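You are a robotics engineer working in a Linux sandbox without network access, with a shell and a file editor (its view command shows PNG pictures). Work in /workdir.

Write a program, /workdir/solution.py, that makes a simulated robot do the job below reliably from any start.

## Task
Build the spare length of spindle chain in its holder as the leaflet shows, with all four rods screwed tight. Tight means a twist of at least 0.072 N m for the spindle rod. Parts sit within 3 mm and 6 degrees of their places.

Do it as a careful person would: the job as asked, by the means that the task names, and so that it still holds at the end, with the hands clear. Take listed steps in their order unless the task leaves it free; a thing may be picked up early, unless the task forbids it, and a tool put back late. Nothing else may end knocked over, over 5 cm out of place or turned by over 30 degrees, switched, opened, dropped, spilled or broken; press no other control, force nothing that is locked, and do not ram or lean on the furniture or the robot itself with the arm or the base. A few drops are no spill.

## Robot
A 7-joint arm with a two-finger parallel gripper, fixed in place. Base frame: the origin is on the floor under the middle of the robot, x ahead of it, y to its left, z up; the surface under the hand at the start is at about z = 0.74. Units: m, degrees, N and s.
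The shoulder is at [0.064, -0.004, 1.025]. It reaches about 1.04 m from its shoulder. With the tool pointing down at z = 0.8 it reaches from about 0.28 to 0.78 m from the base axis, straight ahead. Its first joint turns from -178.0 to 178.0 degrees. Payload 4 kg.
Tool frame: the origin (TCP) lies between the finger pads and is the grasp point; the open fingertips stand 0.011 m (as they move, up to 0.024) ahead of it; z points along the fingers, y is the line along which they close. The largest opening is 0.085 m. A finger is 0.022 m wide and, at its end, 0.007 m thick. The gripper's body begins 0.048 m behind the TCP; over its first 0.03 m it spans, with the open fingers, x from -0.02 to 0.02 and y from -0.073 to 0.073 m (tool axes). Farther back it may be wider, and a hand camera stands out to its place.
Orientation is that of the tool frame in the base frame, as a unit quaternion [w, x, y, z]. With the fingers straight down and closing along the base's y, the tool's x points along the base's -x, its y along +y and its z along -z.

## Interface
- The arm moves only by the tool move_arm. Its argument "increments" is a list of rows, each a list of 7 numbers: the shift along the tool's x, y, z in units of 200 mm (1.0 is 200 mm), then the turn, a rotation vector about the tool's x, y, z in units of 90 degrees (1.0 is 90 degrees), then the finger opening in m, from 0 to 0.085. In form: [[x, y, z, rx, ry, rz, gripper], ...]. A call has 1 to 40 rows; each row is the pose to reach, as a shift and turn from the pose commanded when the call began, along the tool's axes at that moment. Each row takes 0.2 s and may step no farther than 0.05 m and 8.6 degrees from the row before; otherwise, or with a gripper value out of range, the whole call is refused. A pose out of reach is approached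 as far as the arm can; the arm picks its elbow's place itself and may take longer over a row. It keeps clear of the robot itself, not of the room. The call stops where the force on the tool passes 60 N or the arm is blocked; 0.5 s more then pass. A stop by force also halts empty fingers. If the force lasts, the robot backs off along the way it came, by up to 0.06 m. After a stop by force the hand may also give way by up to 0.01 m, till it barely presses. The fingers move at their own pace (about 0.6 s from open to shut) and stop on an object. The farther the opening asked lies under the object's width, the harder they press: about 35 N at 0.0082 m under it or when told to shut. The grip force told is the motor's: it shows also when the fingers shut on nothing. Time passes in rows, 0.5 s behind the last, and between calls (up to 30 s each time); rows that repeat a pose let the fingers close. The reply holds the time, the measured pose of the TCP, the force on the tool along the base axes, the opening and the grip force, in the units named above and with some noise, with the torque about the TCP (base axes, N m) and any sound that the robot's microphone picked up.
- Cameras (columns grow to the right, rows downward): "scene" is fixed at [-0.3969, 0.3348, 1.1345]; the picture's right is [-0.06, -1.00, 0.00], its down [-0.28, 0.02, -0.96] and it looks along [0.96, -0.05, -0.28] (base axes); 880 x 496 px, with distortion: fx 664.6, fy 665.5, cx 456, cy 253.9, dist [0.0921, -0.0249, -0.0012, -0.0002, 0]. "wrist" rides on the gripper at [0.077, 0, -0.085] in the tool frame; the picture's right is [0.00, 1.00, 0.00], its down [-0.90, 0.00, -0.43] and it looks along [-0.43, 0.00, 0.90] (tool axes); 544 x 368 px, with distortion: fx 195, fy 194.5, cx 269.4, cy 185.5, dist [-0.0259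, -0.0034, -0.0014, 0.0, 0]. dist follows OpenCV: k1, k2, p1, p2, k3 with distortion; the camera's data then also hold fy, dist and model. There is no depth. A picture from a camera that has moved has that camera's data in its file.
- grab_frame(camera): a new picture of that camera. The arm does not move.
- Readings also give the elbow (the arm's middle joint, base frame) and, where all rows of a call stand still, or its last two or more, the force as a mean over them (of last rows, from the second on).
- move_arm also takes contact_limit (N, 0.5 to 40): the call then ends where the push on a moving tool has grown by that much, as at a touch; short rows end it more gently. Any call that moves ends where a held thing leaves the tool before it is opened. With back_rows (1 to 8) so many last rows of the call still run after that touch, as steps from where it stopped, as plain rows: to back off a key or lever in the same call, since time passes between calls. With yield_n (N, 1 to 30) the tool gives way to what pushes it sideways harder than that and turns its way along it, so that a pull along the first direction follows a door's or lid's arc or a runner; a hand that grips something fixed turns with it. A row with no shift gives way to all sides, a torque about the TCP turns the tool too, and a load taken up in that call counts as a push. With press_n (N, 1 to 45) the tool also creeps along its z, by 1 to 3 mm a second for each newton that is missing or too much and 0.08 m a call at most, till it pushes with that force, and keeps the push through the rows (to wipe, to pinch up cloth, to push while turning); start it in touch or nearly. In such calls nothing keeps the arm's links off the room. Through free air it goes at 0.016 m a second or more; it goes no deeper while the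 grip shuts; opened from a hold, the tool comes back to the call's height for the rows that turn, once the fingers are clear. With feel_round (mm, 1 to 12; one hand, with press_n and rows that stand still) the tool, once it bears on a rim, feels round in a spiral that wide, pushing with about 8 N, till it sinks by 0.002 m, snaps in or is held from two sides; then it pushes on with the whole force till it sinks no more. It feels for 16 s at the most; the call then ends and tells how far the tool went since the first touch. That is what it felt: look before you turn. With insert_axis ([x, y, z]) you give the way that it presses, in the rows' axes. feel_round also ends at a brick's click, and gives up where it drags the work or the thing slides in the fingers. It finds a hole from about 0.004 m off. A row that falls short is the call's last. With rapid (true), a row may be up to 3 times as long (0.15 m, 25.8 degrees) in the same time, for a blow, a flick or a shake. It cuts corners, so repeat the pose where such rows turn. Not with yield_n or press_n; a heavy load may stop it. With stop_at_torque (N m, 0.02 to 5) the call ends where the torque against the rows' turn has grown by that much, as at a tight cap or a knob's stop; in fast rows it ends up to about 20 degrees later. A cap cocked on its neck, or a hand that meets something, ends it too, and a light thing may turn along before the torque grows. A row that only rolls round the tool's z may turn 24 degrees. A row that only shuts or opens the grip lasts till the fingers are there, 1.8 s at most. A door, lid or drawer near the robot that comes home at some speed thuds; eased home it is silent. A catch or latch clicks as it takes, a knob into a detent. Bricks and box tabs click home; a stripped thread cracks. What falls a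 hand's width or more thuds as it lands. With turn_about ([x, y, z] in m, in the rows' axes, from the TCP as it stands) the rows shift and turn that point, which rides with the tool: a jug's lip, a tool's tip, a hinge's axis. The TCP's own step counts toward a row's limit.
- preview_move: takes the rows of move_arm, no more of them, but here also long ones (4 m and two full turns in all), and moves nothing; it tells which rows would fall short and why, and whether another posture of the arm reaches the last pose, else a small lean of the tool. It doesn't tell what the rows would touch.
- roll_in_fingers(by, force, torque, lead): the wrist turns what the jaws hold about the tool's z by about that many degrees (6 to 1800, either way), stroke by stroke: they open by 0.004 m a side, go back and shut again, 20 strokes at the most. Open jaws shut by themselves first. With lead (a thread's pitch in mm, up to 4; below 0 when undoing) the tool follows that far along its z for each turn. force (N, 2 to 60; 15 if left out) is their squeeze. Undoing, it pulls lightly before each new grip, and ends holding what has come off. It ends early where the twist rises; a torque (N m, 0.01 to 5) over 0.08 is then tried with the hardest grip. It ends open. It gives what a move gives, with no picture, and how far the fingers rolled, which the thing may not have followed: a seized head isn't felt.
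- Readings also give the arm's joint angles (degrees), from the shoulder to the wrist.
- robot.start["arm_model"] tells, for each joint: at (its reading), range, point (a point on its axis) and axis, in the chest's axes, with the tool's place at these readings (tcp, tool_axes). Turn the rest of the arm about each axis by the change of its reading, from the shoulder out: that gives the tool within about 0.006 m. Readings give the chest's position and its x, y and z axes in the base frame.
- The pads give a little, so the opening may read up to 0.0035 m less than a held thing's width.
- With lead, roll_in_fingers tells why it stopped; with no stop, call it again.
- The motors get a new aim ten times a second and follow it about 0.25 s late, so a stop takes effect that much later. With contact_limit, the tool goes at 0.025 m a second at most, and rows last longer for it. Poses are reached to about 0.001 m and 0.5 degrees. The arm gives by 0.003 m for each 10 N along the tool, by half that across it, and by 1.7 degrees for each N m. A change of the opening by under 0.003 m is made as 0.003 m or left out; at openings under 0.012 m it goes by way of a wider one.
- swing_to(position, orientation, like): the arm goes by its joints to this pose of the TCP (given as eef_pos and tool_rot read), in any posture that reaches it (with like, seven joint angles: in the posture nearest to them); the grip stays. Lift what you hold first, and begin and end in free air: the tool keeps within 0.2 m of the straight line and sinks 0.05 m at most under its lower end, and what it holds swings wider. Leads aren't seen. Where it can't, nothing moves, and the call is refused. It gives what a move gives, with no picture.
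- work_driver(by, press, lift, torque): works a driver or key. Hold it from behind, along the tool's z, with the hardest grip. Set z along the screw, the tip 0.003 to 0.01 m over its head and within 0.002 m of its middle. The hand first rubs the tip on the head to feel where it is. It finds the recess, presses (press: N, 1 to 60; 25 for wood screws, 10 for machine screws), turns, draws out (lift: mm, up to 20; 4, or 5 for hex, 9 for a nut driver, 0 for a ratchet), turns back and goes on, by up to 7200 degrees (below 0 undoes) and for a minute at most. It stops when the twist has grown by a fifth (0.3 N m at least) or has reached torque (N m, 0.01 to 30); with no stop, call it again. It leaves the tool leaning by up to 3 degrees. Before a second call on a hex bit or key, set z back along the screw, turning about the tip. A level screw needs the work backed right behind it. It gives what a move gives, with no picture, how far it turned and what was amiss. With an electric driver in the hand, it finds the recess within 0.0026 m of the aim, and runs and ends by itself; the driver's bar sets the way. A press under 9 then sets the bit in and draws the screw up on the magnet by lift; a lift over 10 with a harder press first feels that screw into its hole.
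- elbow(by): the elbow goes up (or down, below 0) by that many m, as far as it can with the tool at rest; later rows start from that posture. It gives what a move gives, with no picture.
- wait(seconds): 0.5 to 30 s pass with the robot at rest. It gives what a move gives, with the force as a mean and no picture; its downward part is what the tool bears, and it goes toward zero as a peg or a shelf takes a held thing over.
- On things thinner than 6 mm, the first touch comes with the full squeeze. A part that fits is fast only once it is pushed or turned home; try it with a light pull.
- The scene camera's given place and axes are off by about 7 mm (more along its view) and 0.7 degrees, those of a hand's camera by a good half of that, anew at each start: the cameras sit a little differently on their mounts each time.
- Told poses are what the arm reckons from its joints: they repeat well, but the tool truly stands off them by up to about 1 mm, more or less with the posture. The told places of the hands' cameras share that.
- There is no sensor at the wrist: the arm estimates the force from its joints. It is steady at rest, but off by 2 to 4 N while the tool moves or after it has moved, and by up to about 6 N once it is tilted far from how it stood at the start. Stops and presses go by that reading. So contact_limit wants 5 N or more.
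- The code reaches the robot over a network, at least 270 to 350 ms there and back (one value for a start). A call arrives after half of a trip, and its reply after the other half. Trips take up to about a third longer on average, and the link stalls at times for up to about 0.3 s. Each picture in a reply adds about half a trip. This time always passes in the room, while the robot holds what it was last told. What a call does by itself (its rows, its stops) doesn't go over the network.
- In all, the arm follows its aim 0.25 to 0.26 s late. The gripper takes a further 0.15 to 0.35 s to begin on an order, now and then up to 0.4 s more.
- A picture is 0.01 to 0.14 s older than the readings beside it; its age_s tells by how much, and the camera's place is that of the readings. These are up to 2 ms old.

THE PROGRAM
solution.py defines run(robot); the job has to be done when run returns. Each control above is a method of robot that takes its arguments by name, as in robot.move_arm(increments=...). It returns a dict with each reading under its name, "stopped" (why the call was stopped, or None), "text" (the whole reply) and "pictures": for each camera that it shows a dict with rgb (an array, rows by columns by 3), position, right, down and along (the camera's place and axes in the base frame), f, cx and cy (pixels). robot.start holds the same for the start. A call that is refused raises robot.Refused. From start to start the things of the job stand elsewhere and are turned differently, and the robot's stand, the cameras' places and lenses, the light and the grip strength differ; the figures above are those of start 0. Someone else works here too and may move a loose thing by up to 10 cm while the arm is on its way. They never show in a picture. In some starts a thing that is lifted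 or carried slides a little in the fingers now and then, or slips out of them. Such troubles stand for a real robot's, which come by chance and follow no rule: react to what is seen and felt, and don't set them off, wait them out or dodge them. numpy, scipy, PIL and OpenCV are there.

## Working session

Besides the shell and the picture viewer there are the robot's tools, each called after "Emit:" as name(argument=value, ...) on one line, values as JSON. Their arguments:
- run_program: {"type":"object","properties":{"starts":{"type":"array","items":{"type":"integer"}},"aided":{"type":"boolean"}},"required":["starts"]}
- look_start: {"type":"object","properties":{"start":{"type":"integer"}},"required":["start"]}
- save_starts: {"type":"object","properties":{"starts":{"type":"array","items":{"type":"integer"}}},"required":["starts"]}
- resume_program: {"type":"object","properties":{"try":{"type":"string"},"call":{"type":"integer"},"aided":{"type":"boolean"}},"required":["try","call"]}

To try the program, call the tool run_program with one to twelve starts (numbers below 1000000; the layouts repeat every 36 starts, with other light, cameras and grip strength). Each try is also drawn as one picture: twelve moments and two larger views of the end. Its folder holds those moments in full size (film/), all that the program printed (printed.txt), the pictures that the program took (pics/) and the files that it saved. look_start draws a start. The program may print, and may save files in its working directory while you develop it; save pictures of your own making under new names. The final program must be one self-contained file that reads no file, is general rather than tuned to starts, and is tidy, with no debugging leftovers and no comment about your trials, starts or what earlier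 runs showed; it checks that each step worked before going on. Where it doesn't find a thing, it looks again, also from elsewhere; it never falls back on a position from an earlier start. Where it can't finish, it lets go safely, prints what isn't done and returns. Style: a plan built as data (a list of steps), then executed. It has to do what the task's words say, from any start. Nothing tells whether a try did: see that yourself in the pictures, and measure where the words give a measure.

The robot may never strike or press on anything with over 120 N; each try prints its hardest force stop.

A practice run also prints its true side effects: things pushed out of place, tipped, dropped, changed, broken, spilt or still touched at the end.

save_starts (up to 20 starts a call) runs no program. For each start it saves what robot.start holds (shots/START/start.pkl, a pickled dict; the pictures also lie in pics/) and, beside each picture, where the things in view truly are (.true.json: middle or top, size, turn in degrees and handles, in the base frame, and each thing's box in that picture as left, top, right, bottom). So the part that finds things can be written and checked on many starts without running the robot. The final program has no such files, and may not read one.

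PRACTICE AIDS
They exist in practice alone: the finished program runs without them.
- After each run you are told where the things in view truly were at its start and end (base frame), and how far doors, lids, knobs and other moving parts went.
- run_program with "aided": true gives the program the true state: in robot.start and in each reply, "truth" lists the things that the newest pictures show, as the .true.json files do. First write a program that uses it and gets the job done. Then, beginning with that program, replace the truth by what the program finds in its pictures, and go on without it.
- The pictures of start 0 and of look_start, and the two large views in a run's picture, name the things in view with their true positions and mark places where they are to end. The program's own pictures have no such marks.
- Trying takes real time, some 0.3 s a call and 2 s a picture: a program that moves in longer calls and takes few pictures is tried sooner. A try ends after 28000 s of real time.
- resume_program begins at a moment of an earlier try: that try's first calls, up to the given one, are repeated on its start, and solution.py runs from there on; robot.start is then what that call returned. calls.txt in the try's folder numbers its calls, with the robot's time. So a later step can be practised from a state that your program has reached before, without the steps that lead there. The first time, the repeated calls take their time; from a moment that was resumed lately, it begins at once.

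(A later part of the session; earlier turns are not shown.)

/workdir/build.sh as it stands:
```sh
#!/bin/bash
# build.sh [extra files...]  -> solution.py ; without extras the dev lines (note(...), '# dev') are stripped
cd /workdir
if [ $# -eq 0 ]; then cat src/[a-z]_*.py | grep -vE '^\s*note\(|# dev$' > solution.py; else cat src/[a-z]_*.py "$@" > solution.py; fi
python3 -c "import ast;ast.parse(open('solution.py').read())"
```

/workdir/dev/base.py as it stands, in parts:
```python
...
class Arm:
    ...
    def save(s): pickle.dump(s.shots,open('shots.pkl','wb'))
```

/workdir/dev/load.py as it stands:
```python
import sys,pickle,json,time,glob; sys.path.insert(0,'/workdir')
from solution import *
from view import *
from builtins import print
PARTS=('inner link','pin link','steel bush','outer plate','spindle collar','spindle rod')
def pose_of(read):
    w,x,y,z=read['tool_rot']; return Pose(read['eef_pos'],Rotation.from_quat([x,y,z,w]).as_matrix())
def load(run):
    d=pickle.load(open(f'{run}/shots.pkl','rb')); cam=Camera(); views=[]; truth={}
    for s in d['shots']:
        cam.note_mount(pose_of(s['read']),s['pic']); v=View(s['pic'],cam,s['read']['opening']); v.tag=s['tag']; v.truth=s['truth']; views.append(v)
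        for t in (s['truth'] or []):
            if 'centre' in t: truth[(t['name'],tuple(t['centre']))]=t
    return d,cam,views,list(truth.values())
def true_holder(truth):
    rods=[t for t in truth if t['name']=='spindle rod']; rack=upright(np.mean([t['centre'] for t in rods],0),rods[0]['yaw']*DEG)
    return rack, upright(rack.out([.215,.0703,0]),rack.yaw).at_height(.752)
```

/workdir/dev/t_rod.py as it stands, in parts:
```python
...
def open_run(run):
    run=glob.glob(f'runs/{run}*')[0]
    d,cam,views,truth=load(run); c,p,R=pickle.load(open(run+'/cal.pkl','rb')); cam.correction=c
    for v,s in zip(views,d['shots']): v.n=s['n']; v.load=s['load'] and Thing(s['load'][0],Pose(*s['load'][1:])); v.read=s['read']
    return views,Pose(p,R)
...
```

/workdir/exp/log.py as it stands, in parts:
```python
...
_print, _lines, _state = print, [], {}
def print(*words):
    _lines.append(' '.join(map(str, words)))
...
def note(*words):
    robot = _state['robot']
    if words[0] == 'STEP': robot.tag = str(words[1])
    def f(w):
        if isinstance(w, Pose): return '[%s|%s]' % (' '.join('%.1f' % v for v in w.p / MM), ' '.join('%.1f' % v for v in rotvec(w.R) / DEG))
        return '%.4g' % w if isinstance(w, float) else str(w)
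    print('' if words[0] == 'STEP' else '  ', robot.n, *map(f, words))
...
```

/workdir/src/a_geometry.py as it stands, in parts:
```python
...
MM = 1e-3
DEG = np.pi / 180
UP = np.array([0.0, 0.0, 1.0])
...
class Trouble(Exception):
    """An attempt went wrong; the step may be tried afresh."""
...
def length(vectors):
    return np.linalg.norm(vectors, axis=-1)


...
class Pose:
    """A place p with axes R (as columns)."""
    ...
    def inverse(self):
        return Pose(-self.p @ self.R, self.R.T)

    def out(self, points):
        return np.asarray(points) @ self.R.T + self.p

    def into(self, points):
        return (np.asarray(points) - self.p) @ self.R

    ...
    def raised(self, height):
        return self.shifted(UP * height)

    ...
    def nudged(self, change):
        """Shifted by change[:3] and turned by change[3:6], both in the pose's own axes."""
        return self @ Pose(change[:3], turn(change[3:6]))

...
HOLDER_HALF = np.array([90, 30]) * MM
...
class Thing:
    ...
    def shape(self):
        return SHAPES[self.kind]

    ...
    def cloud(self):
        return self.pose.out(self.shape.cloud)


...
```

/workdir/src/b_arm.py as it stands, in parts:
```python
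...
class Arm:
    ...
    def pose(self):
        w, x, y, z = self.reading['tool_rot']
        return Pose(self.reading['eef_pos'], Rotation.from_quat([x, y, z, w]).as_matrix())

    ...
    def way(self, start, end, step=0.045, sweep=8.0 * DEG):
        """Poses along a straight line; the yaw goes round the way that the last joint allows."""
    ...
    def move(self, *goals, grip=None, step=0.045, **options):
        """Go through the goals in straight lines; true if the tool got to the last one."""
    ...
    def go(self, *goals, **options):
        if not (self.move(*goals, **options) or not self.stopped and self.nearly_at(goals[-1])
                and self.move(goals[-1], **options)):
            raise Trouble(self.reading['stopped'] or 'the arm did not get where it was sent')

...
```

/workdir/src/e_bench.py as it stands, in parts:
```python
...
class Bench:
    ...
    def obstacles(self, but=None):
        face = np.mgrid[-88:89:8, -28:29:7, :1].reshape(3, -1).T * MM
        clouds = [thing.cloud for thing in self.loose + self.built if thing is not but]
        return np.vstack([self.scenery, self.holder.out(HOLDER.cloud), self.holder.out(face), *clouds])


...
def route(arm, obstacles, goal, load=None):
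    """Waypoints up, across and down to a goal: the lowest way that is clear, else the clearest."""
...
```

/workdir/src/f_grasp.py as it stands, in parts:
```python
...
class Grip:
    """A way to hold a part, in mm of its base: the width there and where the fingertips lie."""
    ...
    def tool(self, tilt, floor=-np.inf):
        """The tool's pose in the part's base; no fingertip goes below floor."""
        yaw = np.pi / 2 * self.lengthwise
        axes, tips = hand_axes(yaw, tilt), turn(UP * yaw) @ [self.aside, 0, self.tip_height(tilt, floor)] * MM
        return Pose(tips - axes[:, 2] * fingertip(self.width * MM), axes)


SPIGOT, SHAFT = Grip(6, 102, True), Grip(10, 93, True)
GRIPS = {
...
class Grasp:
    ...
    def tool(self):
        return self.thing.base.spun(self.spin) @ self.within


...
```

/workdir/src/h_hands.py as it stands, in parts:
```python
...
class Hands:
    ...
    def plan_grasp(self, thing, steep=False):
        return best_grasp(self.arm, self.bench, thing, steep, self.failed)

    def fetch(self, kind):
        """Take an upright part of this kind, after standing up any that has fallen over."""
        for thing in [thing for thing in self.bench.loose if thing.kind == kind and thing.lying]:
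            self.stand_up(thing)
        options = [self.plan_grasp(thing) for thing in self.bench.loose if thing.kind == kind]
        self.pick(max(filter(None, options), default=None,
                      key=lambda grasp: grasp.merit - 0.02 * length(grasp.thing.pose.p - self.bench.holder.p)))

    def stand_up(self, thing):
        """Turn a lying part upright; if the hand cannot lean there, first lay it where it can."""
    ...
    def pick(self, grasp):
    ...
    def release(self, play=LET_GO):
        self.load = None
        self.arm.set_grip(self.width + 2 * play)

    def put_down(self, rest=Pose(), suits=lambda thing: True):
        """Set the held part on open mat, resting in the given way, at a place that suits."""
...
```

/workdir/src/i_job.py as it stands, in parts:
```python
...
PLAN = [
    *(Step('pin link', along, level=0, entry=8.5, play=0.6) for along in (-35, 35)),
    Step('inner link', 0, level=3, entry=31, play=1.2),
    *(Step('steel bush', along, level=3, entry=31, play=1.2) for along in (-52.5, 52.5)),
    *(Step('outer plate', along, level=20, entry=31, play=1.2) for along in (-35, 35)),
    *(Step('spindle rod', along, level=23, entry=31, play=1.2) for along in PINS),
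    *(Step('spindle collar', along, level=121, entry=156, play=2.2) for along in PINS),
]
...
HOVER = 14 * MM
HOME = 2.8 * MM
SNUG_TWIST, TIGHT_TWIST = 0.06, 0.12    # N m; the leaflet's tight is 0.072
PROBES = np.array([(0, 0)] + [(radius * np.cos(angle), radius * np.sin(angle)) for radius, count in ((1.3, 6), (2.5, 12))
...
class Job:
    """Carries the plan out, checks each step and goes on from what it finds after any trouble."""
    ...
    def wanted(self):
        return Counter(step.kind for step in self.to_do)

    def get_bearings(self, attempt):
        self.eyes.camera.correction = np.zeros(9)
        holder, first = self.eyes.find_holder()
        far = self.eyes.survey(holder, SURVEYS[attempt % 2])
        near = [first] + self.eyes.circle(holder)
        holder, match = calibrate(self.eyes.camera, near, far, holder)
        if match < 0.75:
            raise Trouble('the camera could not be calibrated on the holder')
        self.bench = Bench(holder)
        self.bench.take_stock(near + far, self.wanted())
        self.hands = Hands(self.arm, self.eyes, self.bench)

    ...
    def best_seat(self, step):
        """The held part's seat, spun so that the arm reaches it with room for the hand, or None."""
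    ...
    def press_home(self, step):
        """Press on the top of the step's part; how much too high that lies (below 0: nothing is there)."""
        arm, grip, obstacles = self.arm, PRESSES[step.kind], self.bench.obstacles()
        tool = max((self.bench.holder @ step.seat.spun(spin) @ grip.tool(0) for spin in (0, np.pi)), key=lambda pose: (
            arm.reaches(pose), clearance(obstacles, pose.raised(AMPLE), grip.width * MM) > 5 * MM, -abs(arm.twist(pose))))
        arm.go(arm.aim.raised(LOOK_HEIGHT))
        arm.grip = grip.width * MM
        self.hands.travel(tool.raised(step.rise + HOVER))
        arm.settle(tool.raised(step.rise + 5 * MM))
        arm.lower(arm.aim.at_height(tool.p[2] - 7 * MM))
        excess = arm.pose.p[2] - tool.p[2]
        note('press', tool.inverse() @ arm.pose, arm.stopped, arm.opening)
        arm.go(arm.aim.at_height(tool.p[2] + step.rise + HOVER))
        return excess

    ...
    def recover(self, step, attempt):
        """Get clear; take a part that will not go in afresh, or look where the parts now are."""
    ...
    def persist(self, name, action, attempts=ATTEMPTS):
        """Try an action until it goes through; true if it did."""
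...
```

Emit:
run_program(starts=[12,4,9,19,16,18], aided=true)

```text
start 12: the program ran to its end; ended at 1458 s after 458 calls; force stops 0; side effects: none; picture: runs/019_start12/film.png
truly, at the start (base frame, m): inner link middle [0.442, 0.412, 0.748], turned -39.0 degrees; pin link middle [0.212, 0.368, 0.755], turned -57.0 degrees; steel bush middle [0.206, 0.468, 0.748], turned -63.0 degrees; outer plate middle [0.285, 0.542, 0.754], turned -45.0 degrees; pin link middle [0.392, 0.499, 0.755], turned -57.0 degrees; steel bush middle [0.328, 0.723, 0.748], turned 20.0 degrees; outer plate middle [0.31, 0.564, 0.754], turned -45.0 degrees; spindle collar middle [0.251, 0.488, 0.751], turned -4.0 degrees; spindle collar middle [0.68, 0.242, 0.751], turned 66.0 degrees; spindle collar middle [0.469, 0.289, 0.751], turned 69.0 degrees; spindle collar middle [0.589, 0.362, 0.751], turned -8.0 degrees; spindle rod middle [0.515, 0.341, 0.811], turned 135.0 degrees; spindle rod middle [0.549, 0.307, 0.811], turned 135.0 degrees; spindle rod middle [0.583, 0.273, 0.811], turned 135.0 degrees; spindle rod middle [0.617, 0.239, 0.811], turned 135.0 degrees; brown mailer left inner wall middle [0.671, -0.013, 0.741], turned to 0.0 degrees (shut 90.0, open 0.0)
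truly, at the end (base frame, m): inner link middle [0.365, 0.392, 0.763], turned -44.0 degrees; pin link middle [0.389, 0.368, 0.767], turned -46.0 degrees; steel bush middle [0.328, 0.43, 0.763], turned -6.0 degrees; outer plate middle [0.339, 0.416, 0.773], turned -46.0 degrees; pin link middle [0.339, 0.417, 0.767], turned -46.0 degrees; steel bush middle [0.401, 0.355, 0.763], turned 68.0 degrees; outer plate middle [0.389, 0.368, 0.773], turned -45.0 degrees; spindle collar middle [0.352, 0.405, 0.886], turned 69.0 degrees; spindle collar middle [0.402, 0.355, 0.886], turned -174.0 degrees; spindle collar middle [0.327, 0.43, 0.886], turned 174.0 degrees; spindle collar middle [0.377, 0.38, 0.886], turned 112.0 degrees; spindle rod middle [0.327, 0.43, 0.841], turned 140.0 degrees; spindle rod middle [0.352, 0.404, 0.841], turned 145.0 degrees; spindle rod middle [0.377, 0.381, 0.841], turned 144.0 degrees; spindle rod middle [0.401, 0.355, 0.841], turned 141.0 degrees; leaflet middle [0.592, 0.596, 0.873], turned -48.0 degrees
truly, parts that move: brown mailer left inner wall turns from 90 (shut) to 0 (open) degrees: 0 at the start, 0 to 0 on the way, 0 at the end
The chain is built and its rods are tight.

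start 4: the program ran to its end; ended at 1479 s after 452 calls; force stops 0; side effects: none; picture: runs/019_start4/film.png
truly, at the start (base frame, m): inner link middle [0.325, 0.556, 0.748], turned 91.0 degrees; pin link middle [0.342, 0.266, 0.755], turned 177.0 degrees; steel bush middle [0.314, 0.383, 0.748], turned 27.0 degrees; outer plate middle [0.472, 0.43, 0.754], turned -90.0 degrees; pin link middle [0.465, 0.516, 0.755], turned 154.0 degrees; steel bush middle [0.541, 0.259, 0.748], turned 165.0 degrees; outer plate middle [0.508, 0.429, 0.754], turned -85.0 degrees; spindle collar middle [0.482, 0.274, 0.751], turned 87.0 degrees; spindle collar middle [0.283, 0.112, 0.751], turned -30.0 degrees; spindle collar middle [0.631, -0.003, 0.751], turned 175.0 degrees; spindle collar middle [0.391, 0.228, 0.751], turned 153.0 degrees; spindle rod middle [0.505, 0.127, 0.811], turned 90.0 degrees; spindle rod middle [0.505, 0.079, 0.811], turned 90.0 degrees; spindle rod middle [0.505, 0.031, 0.811], turned 90.0 degrees; spindle rod middle [0.505, -0.017, 0.811], turned 90.0 degrees; leaflet middle [0.745, 0.314, 0.873], turned -83.0 degrees
truly, at the end (base frame, m): inner link middle [0.435, 0.271, 0.763], turned 91.0 degrees; pin link middle [0.435, 0.306, 0.767], turned 90.0 degrees; steel bush middle [0.436, 0.218, 0.763], turned 60.0 degrees; outer plate middle [0.434, 0.305, 0.773], turned -90.0 degrees; steel bush middle [0.435, 0.324, 0.763], turned -138.0 degrees; outer plate middle [0.435, 0.236, 0.773], turned -90.0 degrees; spindle collar middle [0.435, 0.254, 0.886], turned 176.0 degrees; spindle collar middle [0.435, 0.324, 0.886], turned 29.0 degrees; spindle collar middle [0.435, 0.289, 0.886], turned -109.0 degrees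; spindle collar middle [0.435, 0.218, 0.886], turned 77.0 degrees; spindle rod middle [0.434, 0.323, 0.841], turned 67.0 degrees; spindle rod middle [0.434, 0.288, 0.841], turned 69.0 degrees; spindle rod middle [0.435, 0.253, 0.841], turned 90.0 degrees; spindle rod middle [0.435, 0.218, 0.841], turned 85.0 degrees; leaflet middle [0.745, 0.314, 0.873], turned -83.0 degrees
truly, parts that move: brown mailer left inner wall turns from 90 (shut) to 0 (open) degrees: 0 at the start, 0 to 0 on the way, 0 at the end
The chain is built and its rods are tight.

start 9: the program ran to its end; ended at 1507 s after 471 calls; force stops 0; side effects: none; picture: runs/019_start9/film.png
truly, at the start (base frame, m): inner link middle [0.265, 0.386, 0.748], turned -2.0 degrees; pin link middle [0.216, 0.455, 0.755], turned -96.0 degrees; steel bush middle [0.408, 0.3, 0.748], turned 10.0 degrees; outer plate middle [0.351, 0.531, 0.754], turned -50.0 degrees; pin link middle [0.381, 0.728, 0.755], turned -25.0 degrees; steel bush middle [0.298, 0.444, 0.748], turned -68.0 degrees; outer plate middle [0.381, 0.562, 0.754], turned -48.0 degrees; spindle collar middle [0.703, 0.19, 0.751], turned -162.0 degrees; spindle collar middle [0.345, 0.423, 0.751], turned -147.0 degrees; spindle collar middle [0.455, 0.288, 0.751], turned 73.0 degrees; spindle collar middle [0.374, 0.27, 0.751], turned 67.0 degrees; spindle rod middle [0.585, 0.341, 0.811], turned 135.0 degrees; spindle rod middle [0.619, 0.307, 0.811], turned 135.0 degrees; spindle rod middle [0.653, 0.273, 0.811], turned 135.0 degrees; spindle rod middle [0.687, 0.239, 0.811], turned 135.0 degrees; sample cover middle [0.767, 0.131, 0.755], turned 45.0 degrees
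truly, at the end (base frame, m): inner link middle [0.435, 0.393, 0.763], turned 136.0 degrees; pin link middle [0.41, 0.417, 0.767], turned -45.0 degrees; steel bush middle [0.397, 0.429, 0.763], turned 111.0 degrees; outer plate middle [0.41, 0.417, 0.773], turned -45.0 degrees; pin link middle [0.46, 0.368, 0.767], turned -46.0 degrees; steel bush middle [0.472, 0.355, 0.763], turned -171.0 degrees; outer plate middle [0.459, 0.368, 0.773], turned -46.0 degrees; spindle collar middle [0.448, 0.381, 0.886], turned 68.0 degrees; spindle collar middle [0.472, 0.355, 0.886], turned -42.0 degrees; spindle collar middle [0.422, 0.406, 0.886], turned 160.0 degrees; spindle collar middle [0.397, 0.43, 0.886], turned 158.0 degrees; spindle rod middle [0.397, 0.43, 0.841], turned 144.0 degrees; spindle rod middle [0.422, 0.405, 0.841], turned 144.0 degrees; spindle rod middle [0.447, 0.381, 0.841], turned 143.0 degrees; spindle rod middle [0.472, 0.355, 0.841], turned 167.0 degrees; leaflet middle [0.71, 0.531, 0.873], turned -34.0 degrees
pin link at +35 mm: the arm did not reach the seat with that grasp
The chain is built and its rods are tight.

start 19: the program ran to its end; ended at 1517 s after 493 calls; force stops 0; side effects: none; picture: runs/019_start19/film.png
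truly, at the start (base frame, m): inner link middle [0.322, 0.402, 0.748], turned -31.0 degrees; pin link middle [0.337, 0.504, 0.755], turned -151.0 degrees; steel bush middle [0.268, 0.393, 0.748], turned -110.0 degrees; outer plate middle [0.454, 0.496, 0.754], turned -45.0 degrees; pin link middle [0.202, 0.414, 0.755], turned -81.0 degrees; steel bush middle [0.348, 0.562, 0.748], turned -137.0 degrees; outer plate middle [0.486, 0.529, 0.754], turned -45.0 degrees; spindle collar middle [0.688, 0.086, 0.751], turned -2.0 degrees; spindle collar middle [0.772, 0.364, 0.751], turned 165.0 degrees; spindle collar middle [0.598, 0.404, 0.751], turned -44.0 degrees; spindle collar middle [0.59, 0.244, 0.751], turned 104.0 degrees; spindle rod middle [0.692, 0.305, 0.811], turned 135.0 degrees; spindle rod middle [0.725, 0.272, 0.811], turned 135.0 degrees; spindle rod middle [0.759, 0.238, 0.811], turned 135.0 degrees; spindle rod middle [0.793, 0.204, 0.811], turned 135.0 degrees
truly, at the end (base frame, m): inner link middle [0.541, 0.357, 0.763], turned -44.0 degrees; pin link middle [0.516, 0.381, 0.767], turned 135.0 degrees; steel bush middle [0.504, 0.394, 0.763], turned 138.0 degrees; outer plate middle [0.516, 0.381, 0.773], turned -44.0 degrees; pin link middle [0.566, 0.332, 0.767], turned 134.0 degrees; steel bush middle [0.578, 0.319, 0.763], turned 113.0 degrees; outer plate middle [0.566, 0.332, 0.773], turned -46.0 degrees; spindle collar middle [0.554, 0.344, 0.886], turned -64.0 degrees; spindle collar middle [0.578, 0.319, 0.886], turned 90.0 degrees; spindle collar middle [0.504, 0.394, 0.886], turned -106.0 degrees; spindle collar middle [0.529, 0.369, 0.886], turned 105.0 degrees; spindle rod middle [0.504, 0.394, 0.841], turned 140.0 degrees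; spindle rod middle [0.528, 0.369, 0.841], turned 164.0 degrees; spindle rod middle [0.554, 0.345, 0.841], turned 163.0 degrees; spindle rod middle [0.578, 0.319, 0.841], turned 159.0 degrees; leaflet middle [0.758, 0.583, 0.873], turned -44.0 degrees
pin link at +35 mm: the arm did not reach the seat with that grasp
The chain is built and its rods are tight.

start 16: the program ran to its end; ended at 1531 s after 491 calls; force stops 0; side effects: none; picture: runs/019_start16/film.png
truly, at the start (base frame, m): inner link middle [0.497, 0.308, 0.748], turned 158.0 degrees; pin link middle [0.426, 0.59, 0.755], turned 118.0 degrees; steel bush middle [0.541, 0.222, 0.748], turned 117.0 degrees; outer plate middle [0.463, 0.505, 0.754], turned -43.0 degrees; pin link middle [0.387, 0.323, 0.755], turned -63.0 degrees; steel bush middle [0.499, 0.237, 0.748], turned -32.0 degrees; outer plate middle [0.486, 0.529, 0.754], turned -45.0 degrees; spindle collar middle [0.863, 0.211, 0.751], turned -123.0 degrees; spindle collar middle [0.47, 0.371, 0.751], turned 83.0 degrees; spindle collar middle [0.574, 0.261, 0.751], turned 39.0 degrees; spindle collar middle [0.571, 0.406, 0.751], turned -176.0 degrees; spindle rod middle [0.692, 0.305, 0.811], turned 135.0 degrees; spindle rod middle [0.725, 0.272, 0.811], turned 135.0 degrees; spindle rod middle [0.759, 0.238, 0.811], turned 135.0 degrees; spindle rod middle [0.793, 0.204, 0.811], turned 135.0 degrees
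truly, at the end (base frame, m): inner link middle [0.541, 0.357, 0.763], turned 136.0 degrees; pin link middle [0.566, 0.332, 0.767], turned 133.0 degrees; steel bush middle [0.578, 0.32, 0.763], turned 38.0 degrees; outer plate middle [0.516, 0.381, 0.773], turned -46.0 degrees; pin link middle [0.516, 0.382, 0.767], turned -45.0 degrees; steel bush middle [0.503, 0.394, 0.763], turned -114.0 degrees; outer plate middle [0.565, 0.332, 0.773], turned -47.0 degrees; spindle collar middle [0.554, 0.345, 0.886], turned 176.0 degrees; spindle collar middle [0.578, 0.319, 0.886], turned 143.0 degrees; spindle collar middle [0.529, 0.369, 0.886], turned 99.0 degrees; spindle collar middle [0.504, 0.394, 0.886], turned 95.0 degrees; spindle rod middle [0.504, 0.394, 0.841], turned 143.0 degrees; spindle rod middle [0.529, 0.369, 0.841], turned 160.0 degrees; spindle rod middle [0.554, 0.345, 0.841], turned 158.0 degrees; spindle rod middle [0.578, 0.319, 0.841], turned 159.0 degrees; leaflet middle [0.687, 0.592, 0.873], turned -42.0 degrees
The chain is built and its rods are tight.

start 18: the program ran to its end; ended at 1523 s after 469 calls; force stops 0; side effects: none; picture: runs/019_start18/film.png
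truly, at the start (base frame, m): inner link middle [0.463, 0.307, 0.748], turned -132.0 degrees; pin link middle [0.542, 0.526, 0.755], turned 86.0 degrees; steel bush middle [0.417, 0.396, 0.748], turned 13.0 degrees; outer plate middle [0.383, 0.567, 0.754], turned -45.0 degrees; pin link middle [0.206, 0.527, 0.755], turned 12.0 degrees; steel bush middle [0.25, 0.417, 0.748], turned 104.0 degrees; outer plate middle [0.41, 0.592, 0.754], turned -41.0 degrees; spindle collar middle [0.81, 0.245, 0.751], turned -34.0 degrees; spindle collar middle [0.396, 0.495, 0.751], turned -67.0 degrees; spindle collar middle [0.386, 0.428, 0.751], turned 154.0 degrees; spindle collar middle [0.498, 0.562, 0.751], turned 135.0 degrees; spindle rod middle [0.621, 0.376, 0.811], turned 135.0 degrees; spindle rod middle [0.655, 0.342, 0.811], turned 135.0 degrees; spindle rod middle [0.689, 0.308, 0.811], turned 135.0 degrees; spindle rod middle [0.723, 0.274, 0.811], turned 135.0 degrees
truly, at the end (base frame, m): inner link middle [0.47, 0.428, 0.763], turned -44.0 degrees; pin link middle [0.445, 0.452, 0.767], turned 135.0 degrees; steel bush middle [0.433, 0.465, 0.763], turned 71.0 degrees; outer plate middle [0.445, 0.452, 0.773], turned -45.0 degrees; pin link middle [0.495, 0.403, 0.767], turned -46.0 degrees; steel bush middle [0.508, 0.39, 0.763], turned -6.0 degrees; outer plate middle [0.495, 0.403, 0.773], turned -46.0 degrees; spindle collar middle [0.483, 0.415, 0.886], turned -95.0 degrees; spindle collar middle [0.508, 0.39, 0.886], turned 112.0 degrees; spindle collar middle [0.457, 0.44, 0.886], turned -120.0 degrees; spindle collar middle [0.432, 0.465, 0.886], turned -135.0 degrees; spindle rod middle [0.433, 0.465, 0.841], turned 141.0 degrees; spindle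 rod middle [0.458, 0.44, 0.841], turned 144.0 degrees; spindle rod middle [0.483, 0.416, 0.841], turned 142.0 degrees; spindle rod middle [0.507, 0.39, 0.841], turned 162.0 degrees; leaflet middle [0.703, 0.605, 0.873], turned -53.0 degrees
spindle collar at -17.5 mm: the spindle collar is no longer where it was
The chain is built and its rods are tight.
```

```bash
cd /workdir; cp -r src backup/src_v3
cat dev/stats.py; python3 - <<'E'
import glob,re,collections
P=collections.defaultdict(list)
for f in sorted(glob.glob('runs/019_*/log.txt')):
    for l in open(f):
        if 'STEP' in l: k=l.split('STEP ')[1].split(' at')[0]
        if ' press ' in l: P[k].append((-float(re.search(r'\[(\S+) (\S+) (\S+)\|',l).group(3)),l.split()[-2]))
for k,v in P.items(): print(k,' '.join('%.1f%s'%(a,'' if b=='True' else '*') for a,b in v))
E
grep -h "slid\|  !" runs/019_*/log.txt | cut -c1-160| head -30
```

```text
import sys,glob,re,collections
import numpy as np
st=collections.defaultdict(list)
for r in sorted(sum((glob.glob(f'/workdir/runs/{a}*') for a in sys.argv[1:]),[])):
    try: L=open(r+'/log.txt').read().split('\n')
    except FileNotFoundError: L=open(r+'/printed.txt').read().split('\n')
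    kind=None; n=0; name=r.split('/')[-1]
    for l in L:
        w=l.split()
        if 'STEP' in l: kind=' '.join(w[2:4]); n=0
        elif len(w)>1 and w[1]=='probe': n+=1
        elif len(w)>1 and w[1] in('look','load','confirm','tip'):
            m=re.search(r'\[(.*?)\|(.*?)\] ?([\d.]*)',l); p=np.array(m[1].split(),float); a=np.array(m[2].split(),float); q=float(m[3] or 1)
            if w[1]=='confirm': st[kind+' probes'].append(n); st[kind+' match'].append(round(q,2))
            if np.abs(p).max()>1.9 or np.abs(a).max()>(2.9 if w[1]=='look' else 1.9) or q<0.42: print(name,kind,l[:75])
        elif 'left the tool' in l or 'sound' in l: print(name,kind,l[:200])
for k,v in st.items(): print(k,v if 'probes' in k else (min(v),np.median(v),max(v)))
pin link -0.6 -0.4 -0.5 -0.3* -0.2 -0.2 0.1 0.0 -0.5 -0.7 -0.2 -0.3
inner link -0.7 -0.6 -0.5 -0.2 -0.9 -0.6
steel bush -1.2 -1.1 -0.9 -0.5 -0.4 -0.3 -0.2 -0.2 -1.1 -0.8 -0.6 -0.7
outer plate -1.1 -1.2 -0.7 -0.5 -0.7 -0.3 -0.4 -0.2 -1.0 -0.9 -0.6 -0.5
spindle rod -0.7 -0.9 -1.1 -0.8 -0.7 -0.8 -0.6 -0.8 -0.4 -0.3 -0.3 -0.5 -0.2 -0.2 -0.2 -0.3 -1.0 -1.1 -1.0 -0.9 -0.5 -0.6 -0.3 -0.7*
spindle collar 1.1 1.2 1.0 1.1 1.2 1.5 1.4 1.3 1.7 1.7 1.9 1.8 1.8 1.7 1.9 1.8 1.1 1.1 1.0 1.3 1.8 1.5 1.7 1.6
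  ! 4 swing_to None [] [31.2, -0.6, 25.8, 90.5, 0.2, 90.3, 0.3]
   48 slid [-0.1 -0.9 0.1|0.2 -0.1 -0.2] [-0.4, -0.4, 2.9]
   47 slid [-0.0 -0.9 -0.2|0.1 -0.3 -0.4] [-0.1, 0.2, 2.4]
   69 slid [0.4 0.8 0.1|-0.1 0.2 -0.1] [1.2, 0.4, 4.2]
   47 slid [-0.1 -1.4 0.0|0.0 0.2 -0.4] [-2.1, -1.5, 3.9]
   43 slid [0.1 -0.8 -0.2|0.1 -0.1 0.2] [1.3, 1.0, 1.7]
   67 slid [0.2 0.6 0.0|0.2 -0.2 -0.1] [-1.8, 0.7, 2.0]
  ! 4 swing_to None [] [-17.1, 1.2, -35.9, 89.1, 0.6, 90.0, 0.1]
   82 slid [0.1 0.4 0.5|-0.2 0.2 -0.2] [-2.6, 1.2, 1.0]
```

```bash
cd /workdir; python3 dev/stats.py 019_ | cut -c1-220; grep -B3 -A12 "no longer" runs/019_start18/log.txt | cut -c1-200; grep -B10 -A8 "did not reach" runs/019_start9/log.txt | cut -c1-200
```

```text
019_start18 spindle collar    381 look [0.0 0.0 0.0|0.0 0.0 0.0] 0 20 10 6 23
   378 press [-0.0 0.8 -1.7|0.1 -0.0 -0.2] True 0.0119
 379 STEP spindle collar at -17.5 mm
   381 look [0.0 0.0 0.0|0.0 0.0 0.0] 0 20 10 6 23
spindle collar at -17.5 mm: the spindle collar is no longer where it was
 381 STEP spindle collar at -17.5 mm
   399 stock Counter({'spindle collar': 3})
   401 look [0.5 -0.0 0.0|0.0 0.0 0.0] 0.9314 20 0 12 3
   406 reach False [-0.9 0.1 0.3|0.2 -0.1 -0.1] 0.6139
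   407 grip 0.0195 43.9
   408 load [0.4 -0.1 0.0|-0.0 0.0 0.0] 0.9675
   411 load [-0.0 0.1 0.1|0.1 -0.6 0.0] 0.6477
   411 holder [-0.1 -0.6 0.0|0.0 0.0 0.0] 0.91
   416 probe 0 0 False [-0.3 0.0 33.2|-0.3 -0.2 0.1]
   424 press [-0.0 0.9 -1.7|0.1 -0.0 0.0] True 0.0125
 425 STEP spindle collar at +17.5 mm
   427 look [0.4 0.1 0.0|0.0 0.0 0.0] 0.8444 20 18 9 -3
 51 STEP pin link at +35 mm
   53 look [0.0 -0.5 0.0|0.0 0.0 -0.1] 0.8841 41 25 8 -1
   58 reach False [0.0 -0.1 0.5|0.1 -0.2 0.0] 1.45
   59 grip 0.0409 35.4
   60 load [-0.3 0.3 0.0|0.0 0.0 -0.1] 0.838
   63 put [0.51173624 0.45878779 0.77810059] [-0.7 -0.1 -0.0|-0.0 0.4 0.1] 25 0
   68 look [-0.8 -1.2 0.0|0.0 0.0 0.1] 0.7185 41 0 11 0
   70 reach False [-0.2 -0.2 0.5|-0.2 -0.1 0.1] 1.599
   71 grip 0.0409 35.7
   72 load [0.6 -0.3 0.0|-0.0 -0.0 0.4] 1
pin link at +35 mm: the arm did not reach the seat with that grasp
 73 STEP pin link at +35 mm
   76 load [-0.2 -0.2 0.0|0.2 0.7 0.3] 0.9821
   76 holder [0.2 0.0 0.0|0.0 0.0 0.1] 1
   81 probe 0 0 True [-0.1 -0.0 6.8|0.2 -0.0 0.3]
   82 slid [0.1 0.4 0.5|-0.2 0.2 -0.2] [-2.6, 1.2, 1.0]
   88 press [0.9 0.3 0.3|0.0 -0.1 -0.0] True 0.0283
 89 STEP inner link at +0 mm
   91 look [-0.8 0.4 0.0|0.0 0.0 0.3] 0.8398 14 0 11 -63
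```

```bash
cd /workdir; sed -n '/^ *37[5-9] /,/^ *40[01] /p' runs/019_start18/calls.txt | cut -c1-250 | head -12; cd dev; cat > t_tmp.py <<'E'
from t_rod import *
views,holder=open_run('019_start18')
v=[v for v in views if v.n==381][0]
print(v.read['eef_pos'],v.opening,v.read['text'][:600],[(t['name'],t['centre']) for t in v.truth if t['name']=='spindle collar'])
from PIL import Image
Image.fromarray(cv2.resize(v.rgb,None,fx=2,fy=2)).save('pics/a.png')
E
python3 t_tmp.py; tail -32 ../runs/019_start18/log.txt | cut -c1-140
```

```text
375 1332.7 s move_arm
376 1334.3 s move_arm
377 1335.4 s move_arm
378 1341.0 s move_arm
379 1342.2 s move_arm
380 1351.4 s move_arm
381 1351.8 s grab_frame
382 1353.2 s move_arm
383 1354.6 s move_arm
384 1357.4 s move_arm
385 1357.7 s grab_frame
386 1360.5 s move_arm
[0.3848, 0.4238, 0.8166] 0.0399 time_s: 1351.4
eef_pos: [0.3848, 0.4238, 0.8166]
tool_rot: [-0.054, 0.791, 0.605, 0.071]
ft_force: [-0.7, -0.8, -1.0]
torque: [0.18, -0.06, 0.03]
opening: 0.0399
finger_force: 0.1
joint angles: [41.1, 40.5, -13.6, 96.8, 8.2, 34.2, 17.6]
elbow: [0.269, 0.175, 1.346]
joints allow a turn about the tool's z of: [250.0, -200.0]
chest position: [-0.0002, -0.0001, 1.0248]
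chest axes: [[1.0, 0.0, 0.0], [0.0, 1.0, 0.0], [0.0, 0.0, 1.0]] [('spindle collar', [0.81, 0.245, 0.751]), ('spindle collar', [0.396, 0.495, 0.751]), ('spindle collar', [0.336, 0.4, 0.751]), ('spindle collar', [0.432, 0.465, 0.886])]
 379 STEP spindle collar at -17.5 mm
   381 look [0.0 0.0 0.0|0.0 0.0 0.0] 0 20 10 6 23
spindle collar at -17.5 mm: the spindle collar is no longer where it was
 381 STEP spindle collar at -17.5 mm
   399 stock Counter({'spindle collar': 3})
   401 look [0.5 -0.0 0.0|0.0 0.0 0.0] 0.9314 20 0 12 3
   406 reach False [-0.9 0.1 0.3|0.2 -0.1 -0.1] 0.6139
   407 grip 0.0195 43.9
   408 load [0.4 -0.1 0.0|-0.0 0.0 0.0] 0.9675
   411 load [-0.0 0.1 0.1|0.1 -0.6 0.0] 0.6477
   411 holder [-0.1 -0.6 0.0|0.0 0.0 0.0] 0.91
   416 probe 0 0 False [-0.3 0.0 33.2|-0.3 -0.2 0.1]
   424 press [-0.0 0.9 -1.7|0.1 -0.0 0.0] True 0.0125
 425 STEP spindle collar at +17.5 mm
   427 look [0.4 0.1 0.0|0.0 0.0 0.0] 0.8444 20 18 9 -3
   432 reach False [-0.5 0.4 0.8|-0.1 -0.0 -0.4] 0.5838
   433 grip 0.0205 43.8
   434 load [0.4 -0.1 0.0|-0.0 0.0 0.0] 0.7493
   437 load [0.1 -0.1 -0.0|0.0 -0.1 0.0] 0.6999
   437 holder [0.6 0.2 0.0|0.0 0.0 -0.1] 1
   439 probe 0 0 False [-10.0 0.2 31.1|0.0 -0.0 -0.1]
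   446 press [0.0 -0.5 -1.9|0.4 -0.0 -0.1] True 0.0119
 447 STEP spindle collar at +52.5 mm
   450 look [0.8 -0.3 0.0|0.0 0.0 0.0] 0.762 20 10 0 78
   454 reach False [-0.3 -0.4 0.6|0.3 -0.1 -0.0] 0.6045
   455 grip 0.0188 44.2
   456 load [-0.8 0.1 0.0|0.0 -0.0 -0.0] 0.7746
   460 load [-0.1 -0.4 0.0|-0.1 0.0 -0.0] 0.6326
   460 holder [1.0 -0.1 0.0|0.0 0.0 -0.1] 0.9855
   462 probe 0 0 False [5.6 -0.2 32.7|-0.1 -0.1 -0.2]
   467 press [0.3 -0.2 -1.8|0.1 -0.0 0.1] True 0.0119
The chain is built and its rods are tight.
```

View /workdir/pics/a.png

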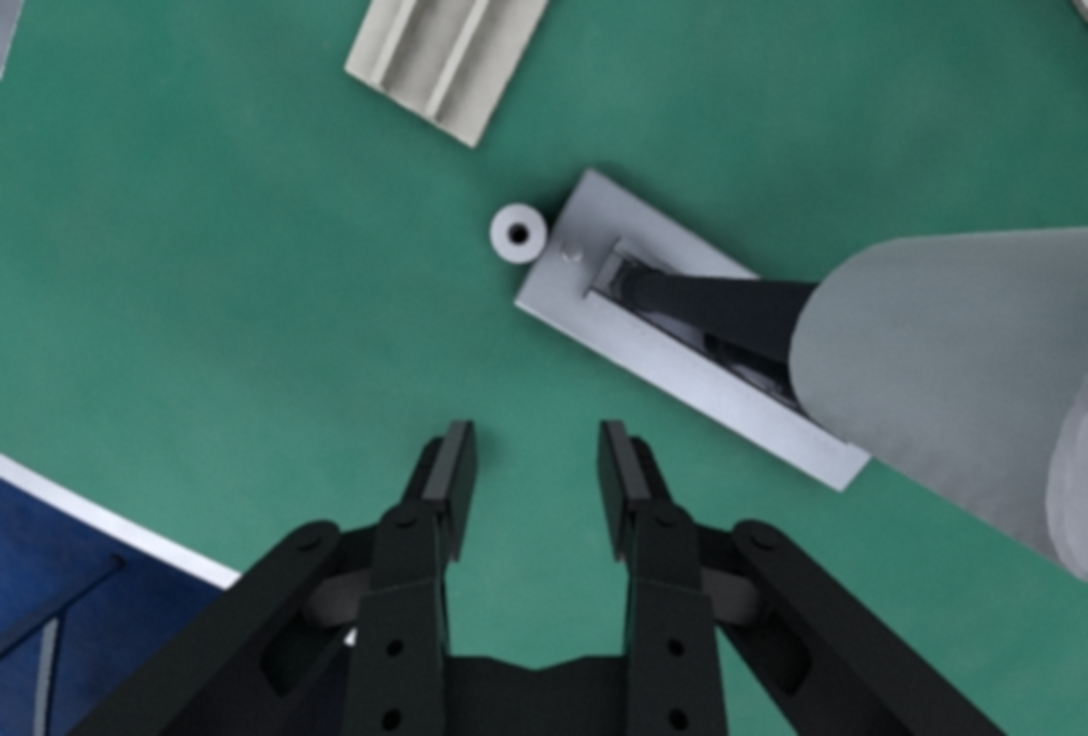

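```bash
cd /workdir; grep -l "left the tool" runs/*/printed.txt runs/*/log.txt 2>/dev/null; grep -h -B8 -A6 "left the tool" runs/015_*/printed.txt | cut -c1-330; python3 - <<'E'
import pickle,glob
for r in glob.glob('/workdir/runs/015_*'):
    d=pickle.load(open(r+'/shots.pkl','rb'))
    print(r,[(s['n'],s['tag']) for s in d['shots'][-6:]])
E
```

```text
runs/015_start1/printed.txt
  96 lowered False short 0.5 [0.2 -0.1 -0.5|-0.0 0.0 0.1]
  100 holder [-0.7 0.1 0.0|0.0 0.0 0.0] 1
  100 confirm [1.0 -0.3 0.0|0.0 0.0 0.0] 0.723
 100 STEP steel bush at +52.5 mm
  102 look [-0.2 -0.0 0.0|0.0 0.0 0.0] 1 Grip(width=13, height=6, lengthwise=False, aside=0.0) 0 12
  106 grip 0.0119 32.6
  106 held0 [-0.4 0.0 0.0|0.1 0.2 0.1]
  107 load [-0.5 -0.4 0.0|-0.0 -0.0 -0.0] 1
  ! 109 move_arm stopped in row 13: the held thing left the tool; the commanded pose is now the measured one []
Traceback (most recent call last):
  File "solution.py", line 1325, in run
    _run(r)
    ~~~~^^^
  File "solution.py", line 1290, in run
    job.do(step)
/workdir/runs/015_start6 [(47, 'pin link at -35 mm'), (49, 'pin link at +35 mm'), (56, 'pin link at +35 mm'), (59, 'pin link at +35 mm'), (63, 'pin link at +35 mm'), (65, 'pin link at +35 mm')]
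/workdir/runs/015_start1 [(91, 'steel bush at -52.5 mm'), (94, 'steel bush at -52.5 mm'), (97, 'steel bush at -52.5 mm'), (100, 'steel bush at -52.5 mm'), (102, 'steel bush at +52.5 mm'), (107, 'steel bush at +52.5 mm')]
```

```bash
cd /workdir; ls runs/015_start1 runs/015_start1/film | head -40; tail -5 runs/015_start1/calls.txt
```

```text
runs/015_start1:
cal.pkl
calls.txt
film
film.png
pics
printed.txt
shots.pkl
solution.py

runs/015_start1/film:
00_0s.png
01_11s.png
02_23s.png
03_40s.png
04_76s.png
05_91s.png
06_104s.png
07_119s.png
08_145s.png
09_171s.png
10_194s.png
11_207s.png
105 200.0 s move_arm
106 201.5 s move_arm
107 201.8 s grab_frame
108 203.5 s move_arm
109 206.8 s move_arm
```

View /workdir/runs/015_start1/film.png

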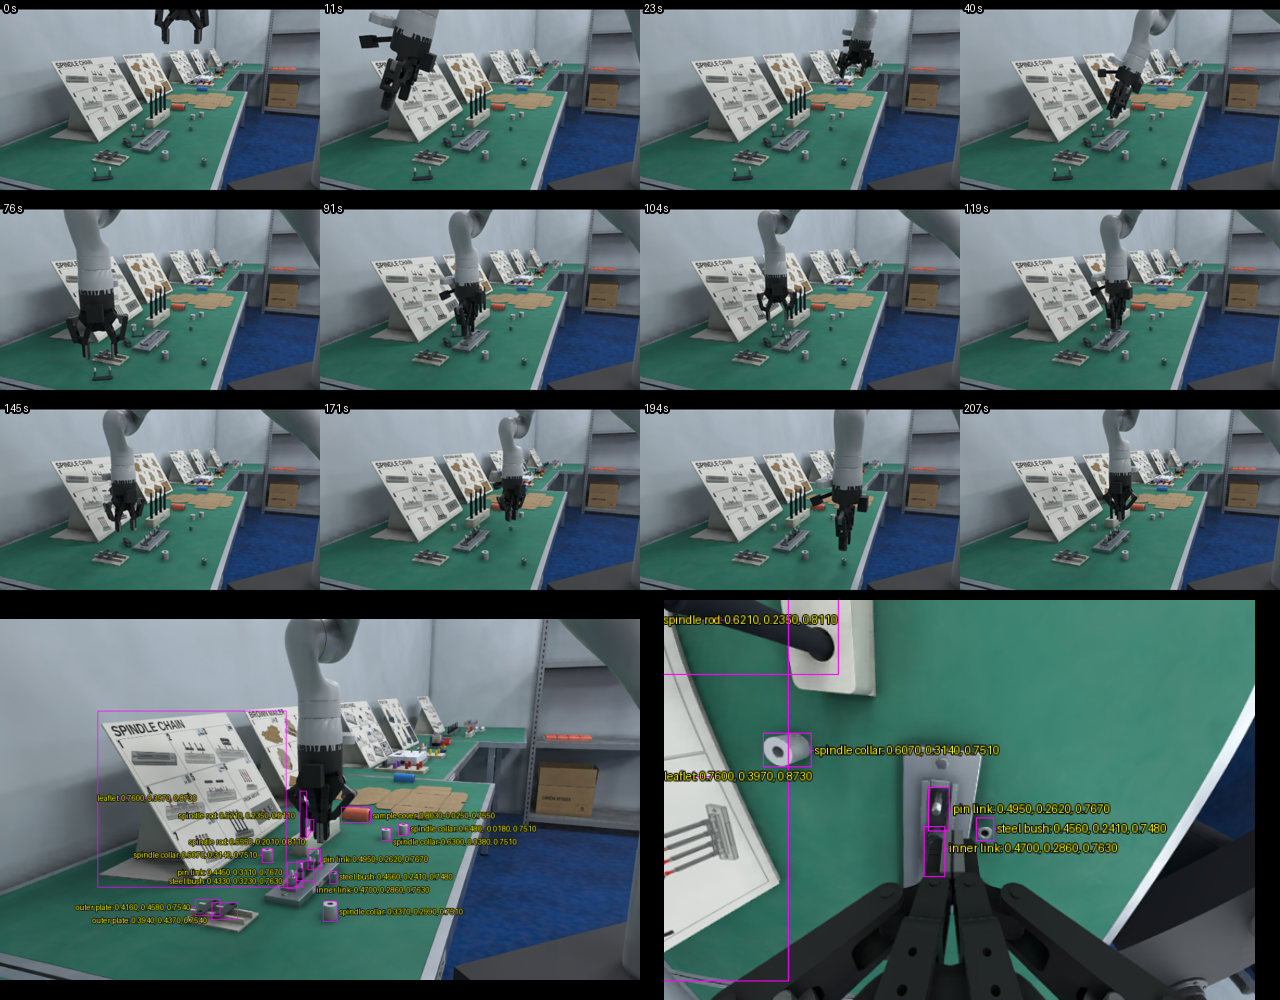

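```bash
cd /workdir; python3 - <<'E'
def sub(path, old, new):
    s=open(path).read(); assert s.count(old)==1,(path,old,s.count(old)); open(path,'w').write(s.replace(old,new))
sub('src/i_job.py',"level=121, entry=156","level=123, entry=156")
sub('src/i_job.py',"HOME = 2.8 * MM\n","HOME, PAD_GIVE = 2 * MM, 0.7 * MM\n")
sub('src/i_job.py',"excess = arm.pose.p[2] - tool.p[2]\n","excess = arm.pose.p[2] + PAD_GIVE - tool.p[2]\n")
sub('src/f_grasp.py',"SPIGOT, SHAFT = Grip(6, 102, True)","SPIGOT, SHAFT = Grip(6, 102, True)")
E
sed -i "s/\[l for l in w\[1\]//; s/w\[1\]=='confirm': st\[kind+' probes'\].append(n); st\[kind+' match'\].append(round(q,2))/w[1]=='press': st[kind+' probes'].append(n); st[kind+' press'].append(-p[2]); continue/; s/'look','load','confirm','tip'/'look','load','press','tip'/" dev/stats.py; python3 dev/stats.py 019_ | cut -c1-200
cat > exp/drops.py <<'E'

def true_things(robot, kind):
    return [(t['centre'], t['yaw'], t['tilt']) for t in robot.seen.values() if t['name'] == kind]
def _hook(s, name, kw):
    r = getattr(s.r, name)(**kw)
    if name == 'grab_frame':
        s.seen.update({(t['name'], tuple(t['centre'])): t for t in r.get('truth') or [] if 'centre' in t})
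    return r
def drop_main(robot):
    robot.seen = {}
    job = Job(robot)
    job.persist('bearings', job.get_bearings, 3)
    arm, hands, bench = job.arm, job.hands, job.bench
    rng = np.random.default_rng(int(abs(bench.holder.p[0]) * 1e6))
    for kind in ('steel bush', 'spindle collar', 'inner link', 'pin link', 'outer plate', 'spindle rod', 'spindle rod'):
        step = [s for s in PLAN if s.kind == kind][0]
        note('STEP', kind)
        try:
            hands.fetch(kind)
            seat = job.best_seat(step) or step.seat
            hover = (bench.holder @ seat @ hands.load.pose.inverse()).raised(step.rise + HOVER)
            poses = [arm.aim]
            for goal in route(arm, bench.obstacles(), hover, hands.load):
                poses += arm.way(poses[-1], goal, 0.02)
            outside = [i for i, p in enumerate(poses) if (abs(bench.holder.into((p @ hands.load.pose).p)[:2]) > HOLDER_HALF + 0.025).any()]
            at = poses[max(1, int(rng.choice(outside[len(outside) // 2:] or [1])))]
            arm.go(*poses[1:poses.index(at) + 1])
            if kind != 'outer plate' and kind != 'spindle rod':
                arm.move(at.raised(0.02))
                arm.move(arm.aim.nudged([0, 0, 0, *( (50 * DEG, 0) if kind == 'inner link' else (0, 50 * DEG)), 0]))
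            elif kind == 'spindle rod':
                arm.move(arm.aim.nudged([0, 0, 0, 0, rng.choice([-8, 8]) * DEG, 0]))
            where = (arm.pose @ hands.load.pose).p
            hands.release(6 * MM)
            robot.wait(seconds=1)
            arm.move(Pose(arm.aim.p + UP * 0.03, at.R))
        except Trouble as trouble:
            print('set-up failed', kind, trouble); continue
        def again(attempt):
            robot.seen = {}
            before = [t.pose.p for t in bench.loose]
            job.recover(step, attempt + 1)
            note('dropped at', np.round(where, 3), 'true', true_things(robot, kind))
            note('found', [(np.round(t.pose.out([0, 0, t.shape.cloud[:, 2].max() / 2]), 3).tolist(), bool(t.lying), round(t.score, 2)) for t in bench.loose if t.kind == kind])
            if not hands.load:
                if sum(t.kind == kind for t in bench.loose) < job.wanted()[kind]:
                    raise Trouble('not found')
                for thing in [t for t in bench.loose if t.kind == kind and t.lying]:
                    hands.stand_up(thing)
                thing = bench.loose[-1] if bench.loose[-1].kind == kind and bench.loose[-1].score == 0 else min((t for t in bench.loose if t.kind == kind), key=lambda t: length((t.pose.p - where)[:2]))
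                hands.pick(hands.plan_grasp(thing))
            hands.put_down()
        print(kind, 'RECOVERED' if job.persist(kind, again, 3) else 'LOST')
_state['main'], _state['hook'] = drop_main, _hook
E
./build.sh exp/log.py exp/drops.py
```

```text
019_start18 spindle collar    381 look [0.0 0.0 0.0|0.0 0.0 0.0] 0 20 10 6 23
pin link probes [1, 1, 1, 1, 1, 1, 1, 1, 1, 1, 1, 1]
pin link press (np.float64(-0.7), np.float64(-0.3), np.float64(0.1))
inner link probes [1, 1, 1, 4, 2, 1]
inner link press (np.float64(-0.9), np.float64(-0.6), np.float64(-0.2))
steel bush probes [1, 1, 5, 1, 1, 1, 1, 1, 1, 1, 1, 1]
steel bush press (np.float64(-1.2), np.float64(-0.6499999999999999), np.float64(-0.2))
outer plate probes [1, 1, 1, 1, 1, 1, 1, 2, 1, 1, 1, 1]
outer plate press (np.float64(-1.2), np.float64(-0.6499999999999999), np.float64(-0.2))
spindle rod probes [1, 1, 1, 2, 1, 1, 1, 1, 1, 1, 1, 2, 1, 1, 1, 1, 1, 2, 1, 1, 1, 1, 1, 2]
spindle rod press (np.float64(-1.1), np.float64(-0.6499999999999999), np.float64(-0.2))
spindle collar probes [1, 1, 1, 1, 1, 1, 1, 6, 1, 1, 1, 1, 1, 1, 1, 1, 1, 1, 1, 1, 1, 1, 1, 1]
spindle collar press (np.float64(1.0), np.float64(1.5), np.float64(1.9))
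```

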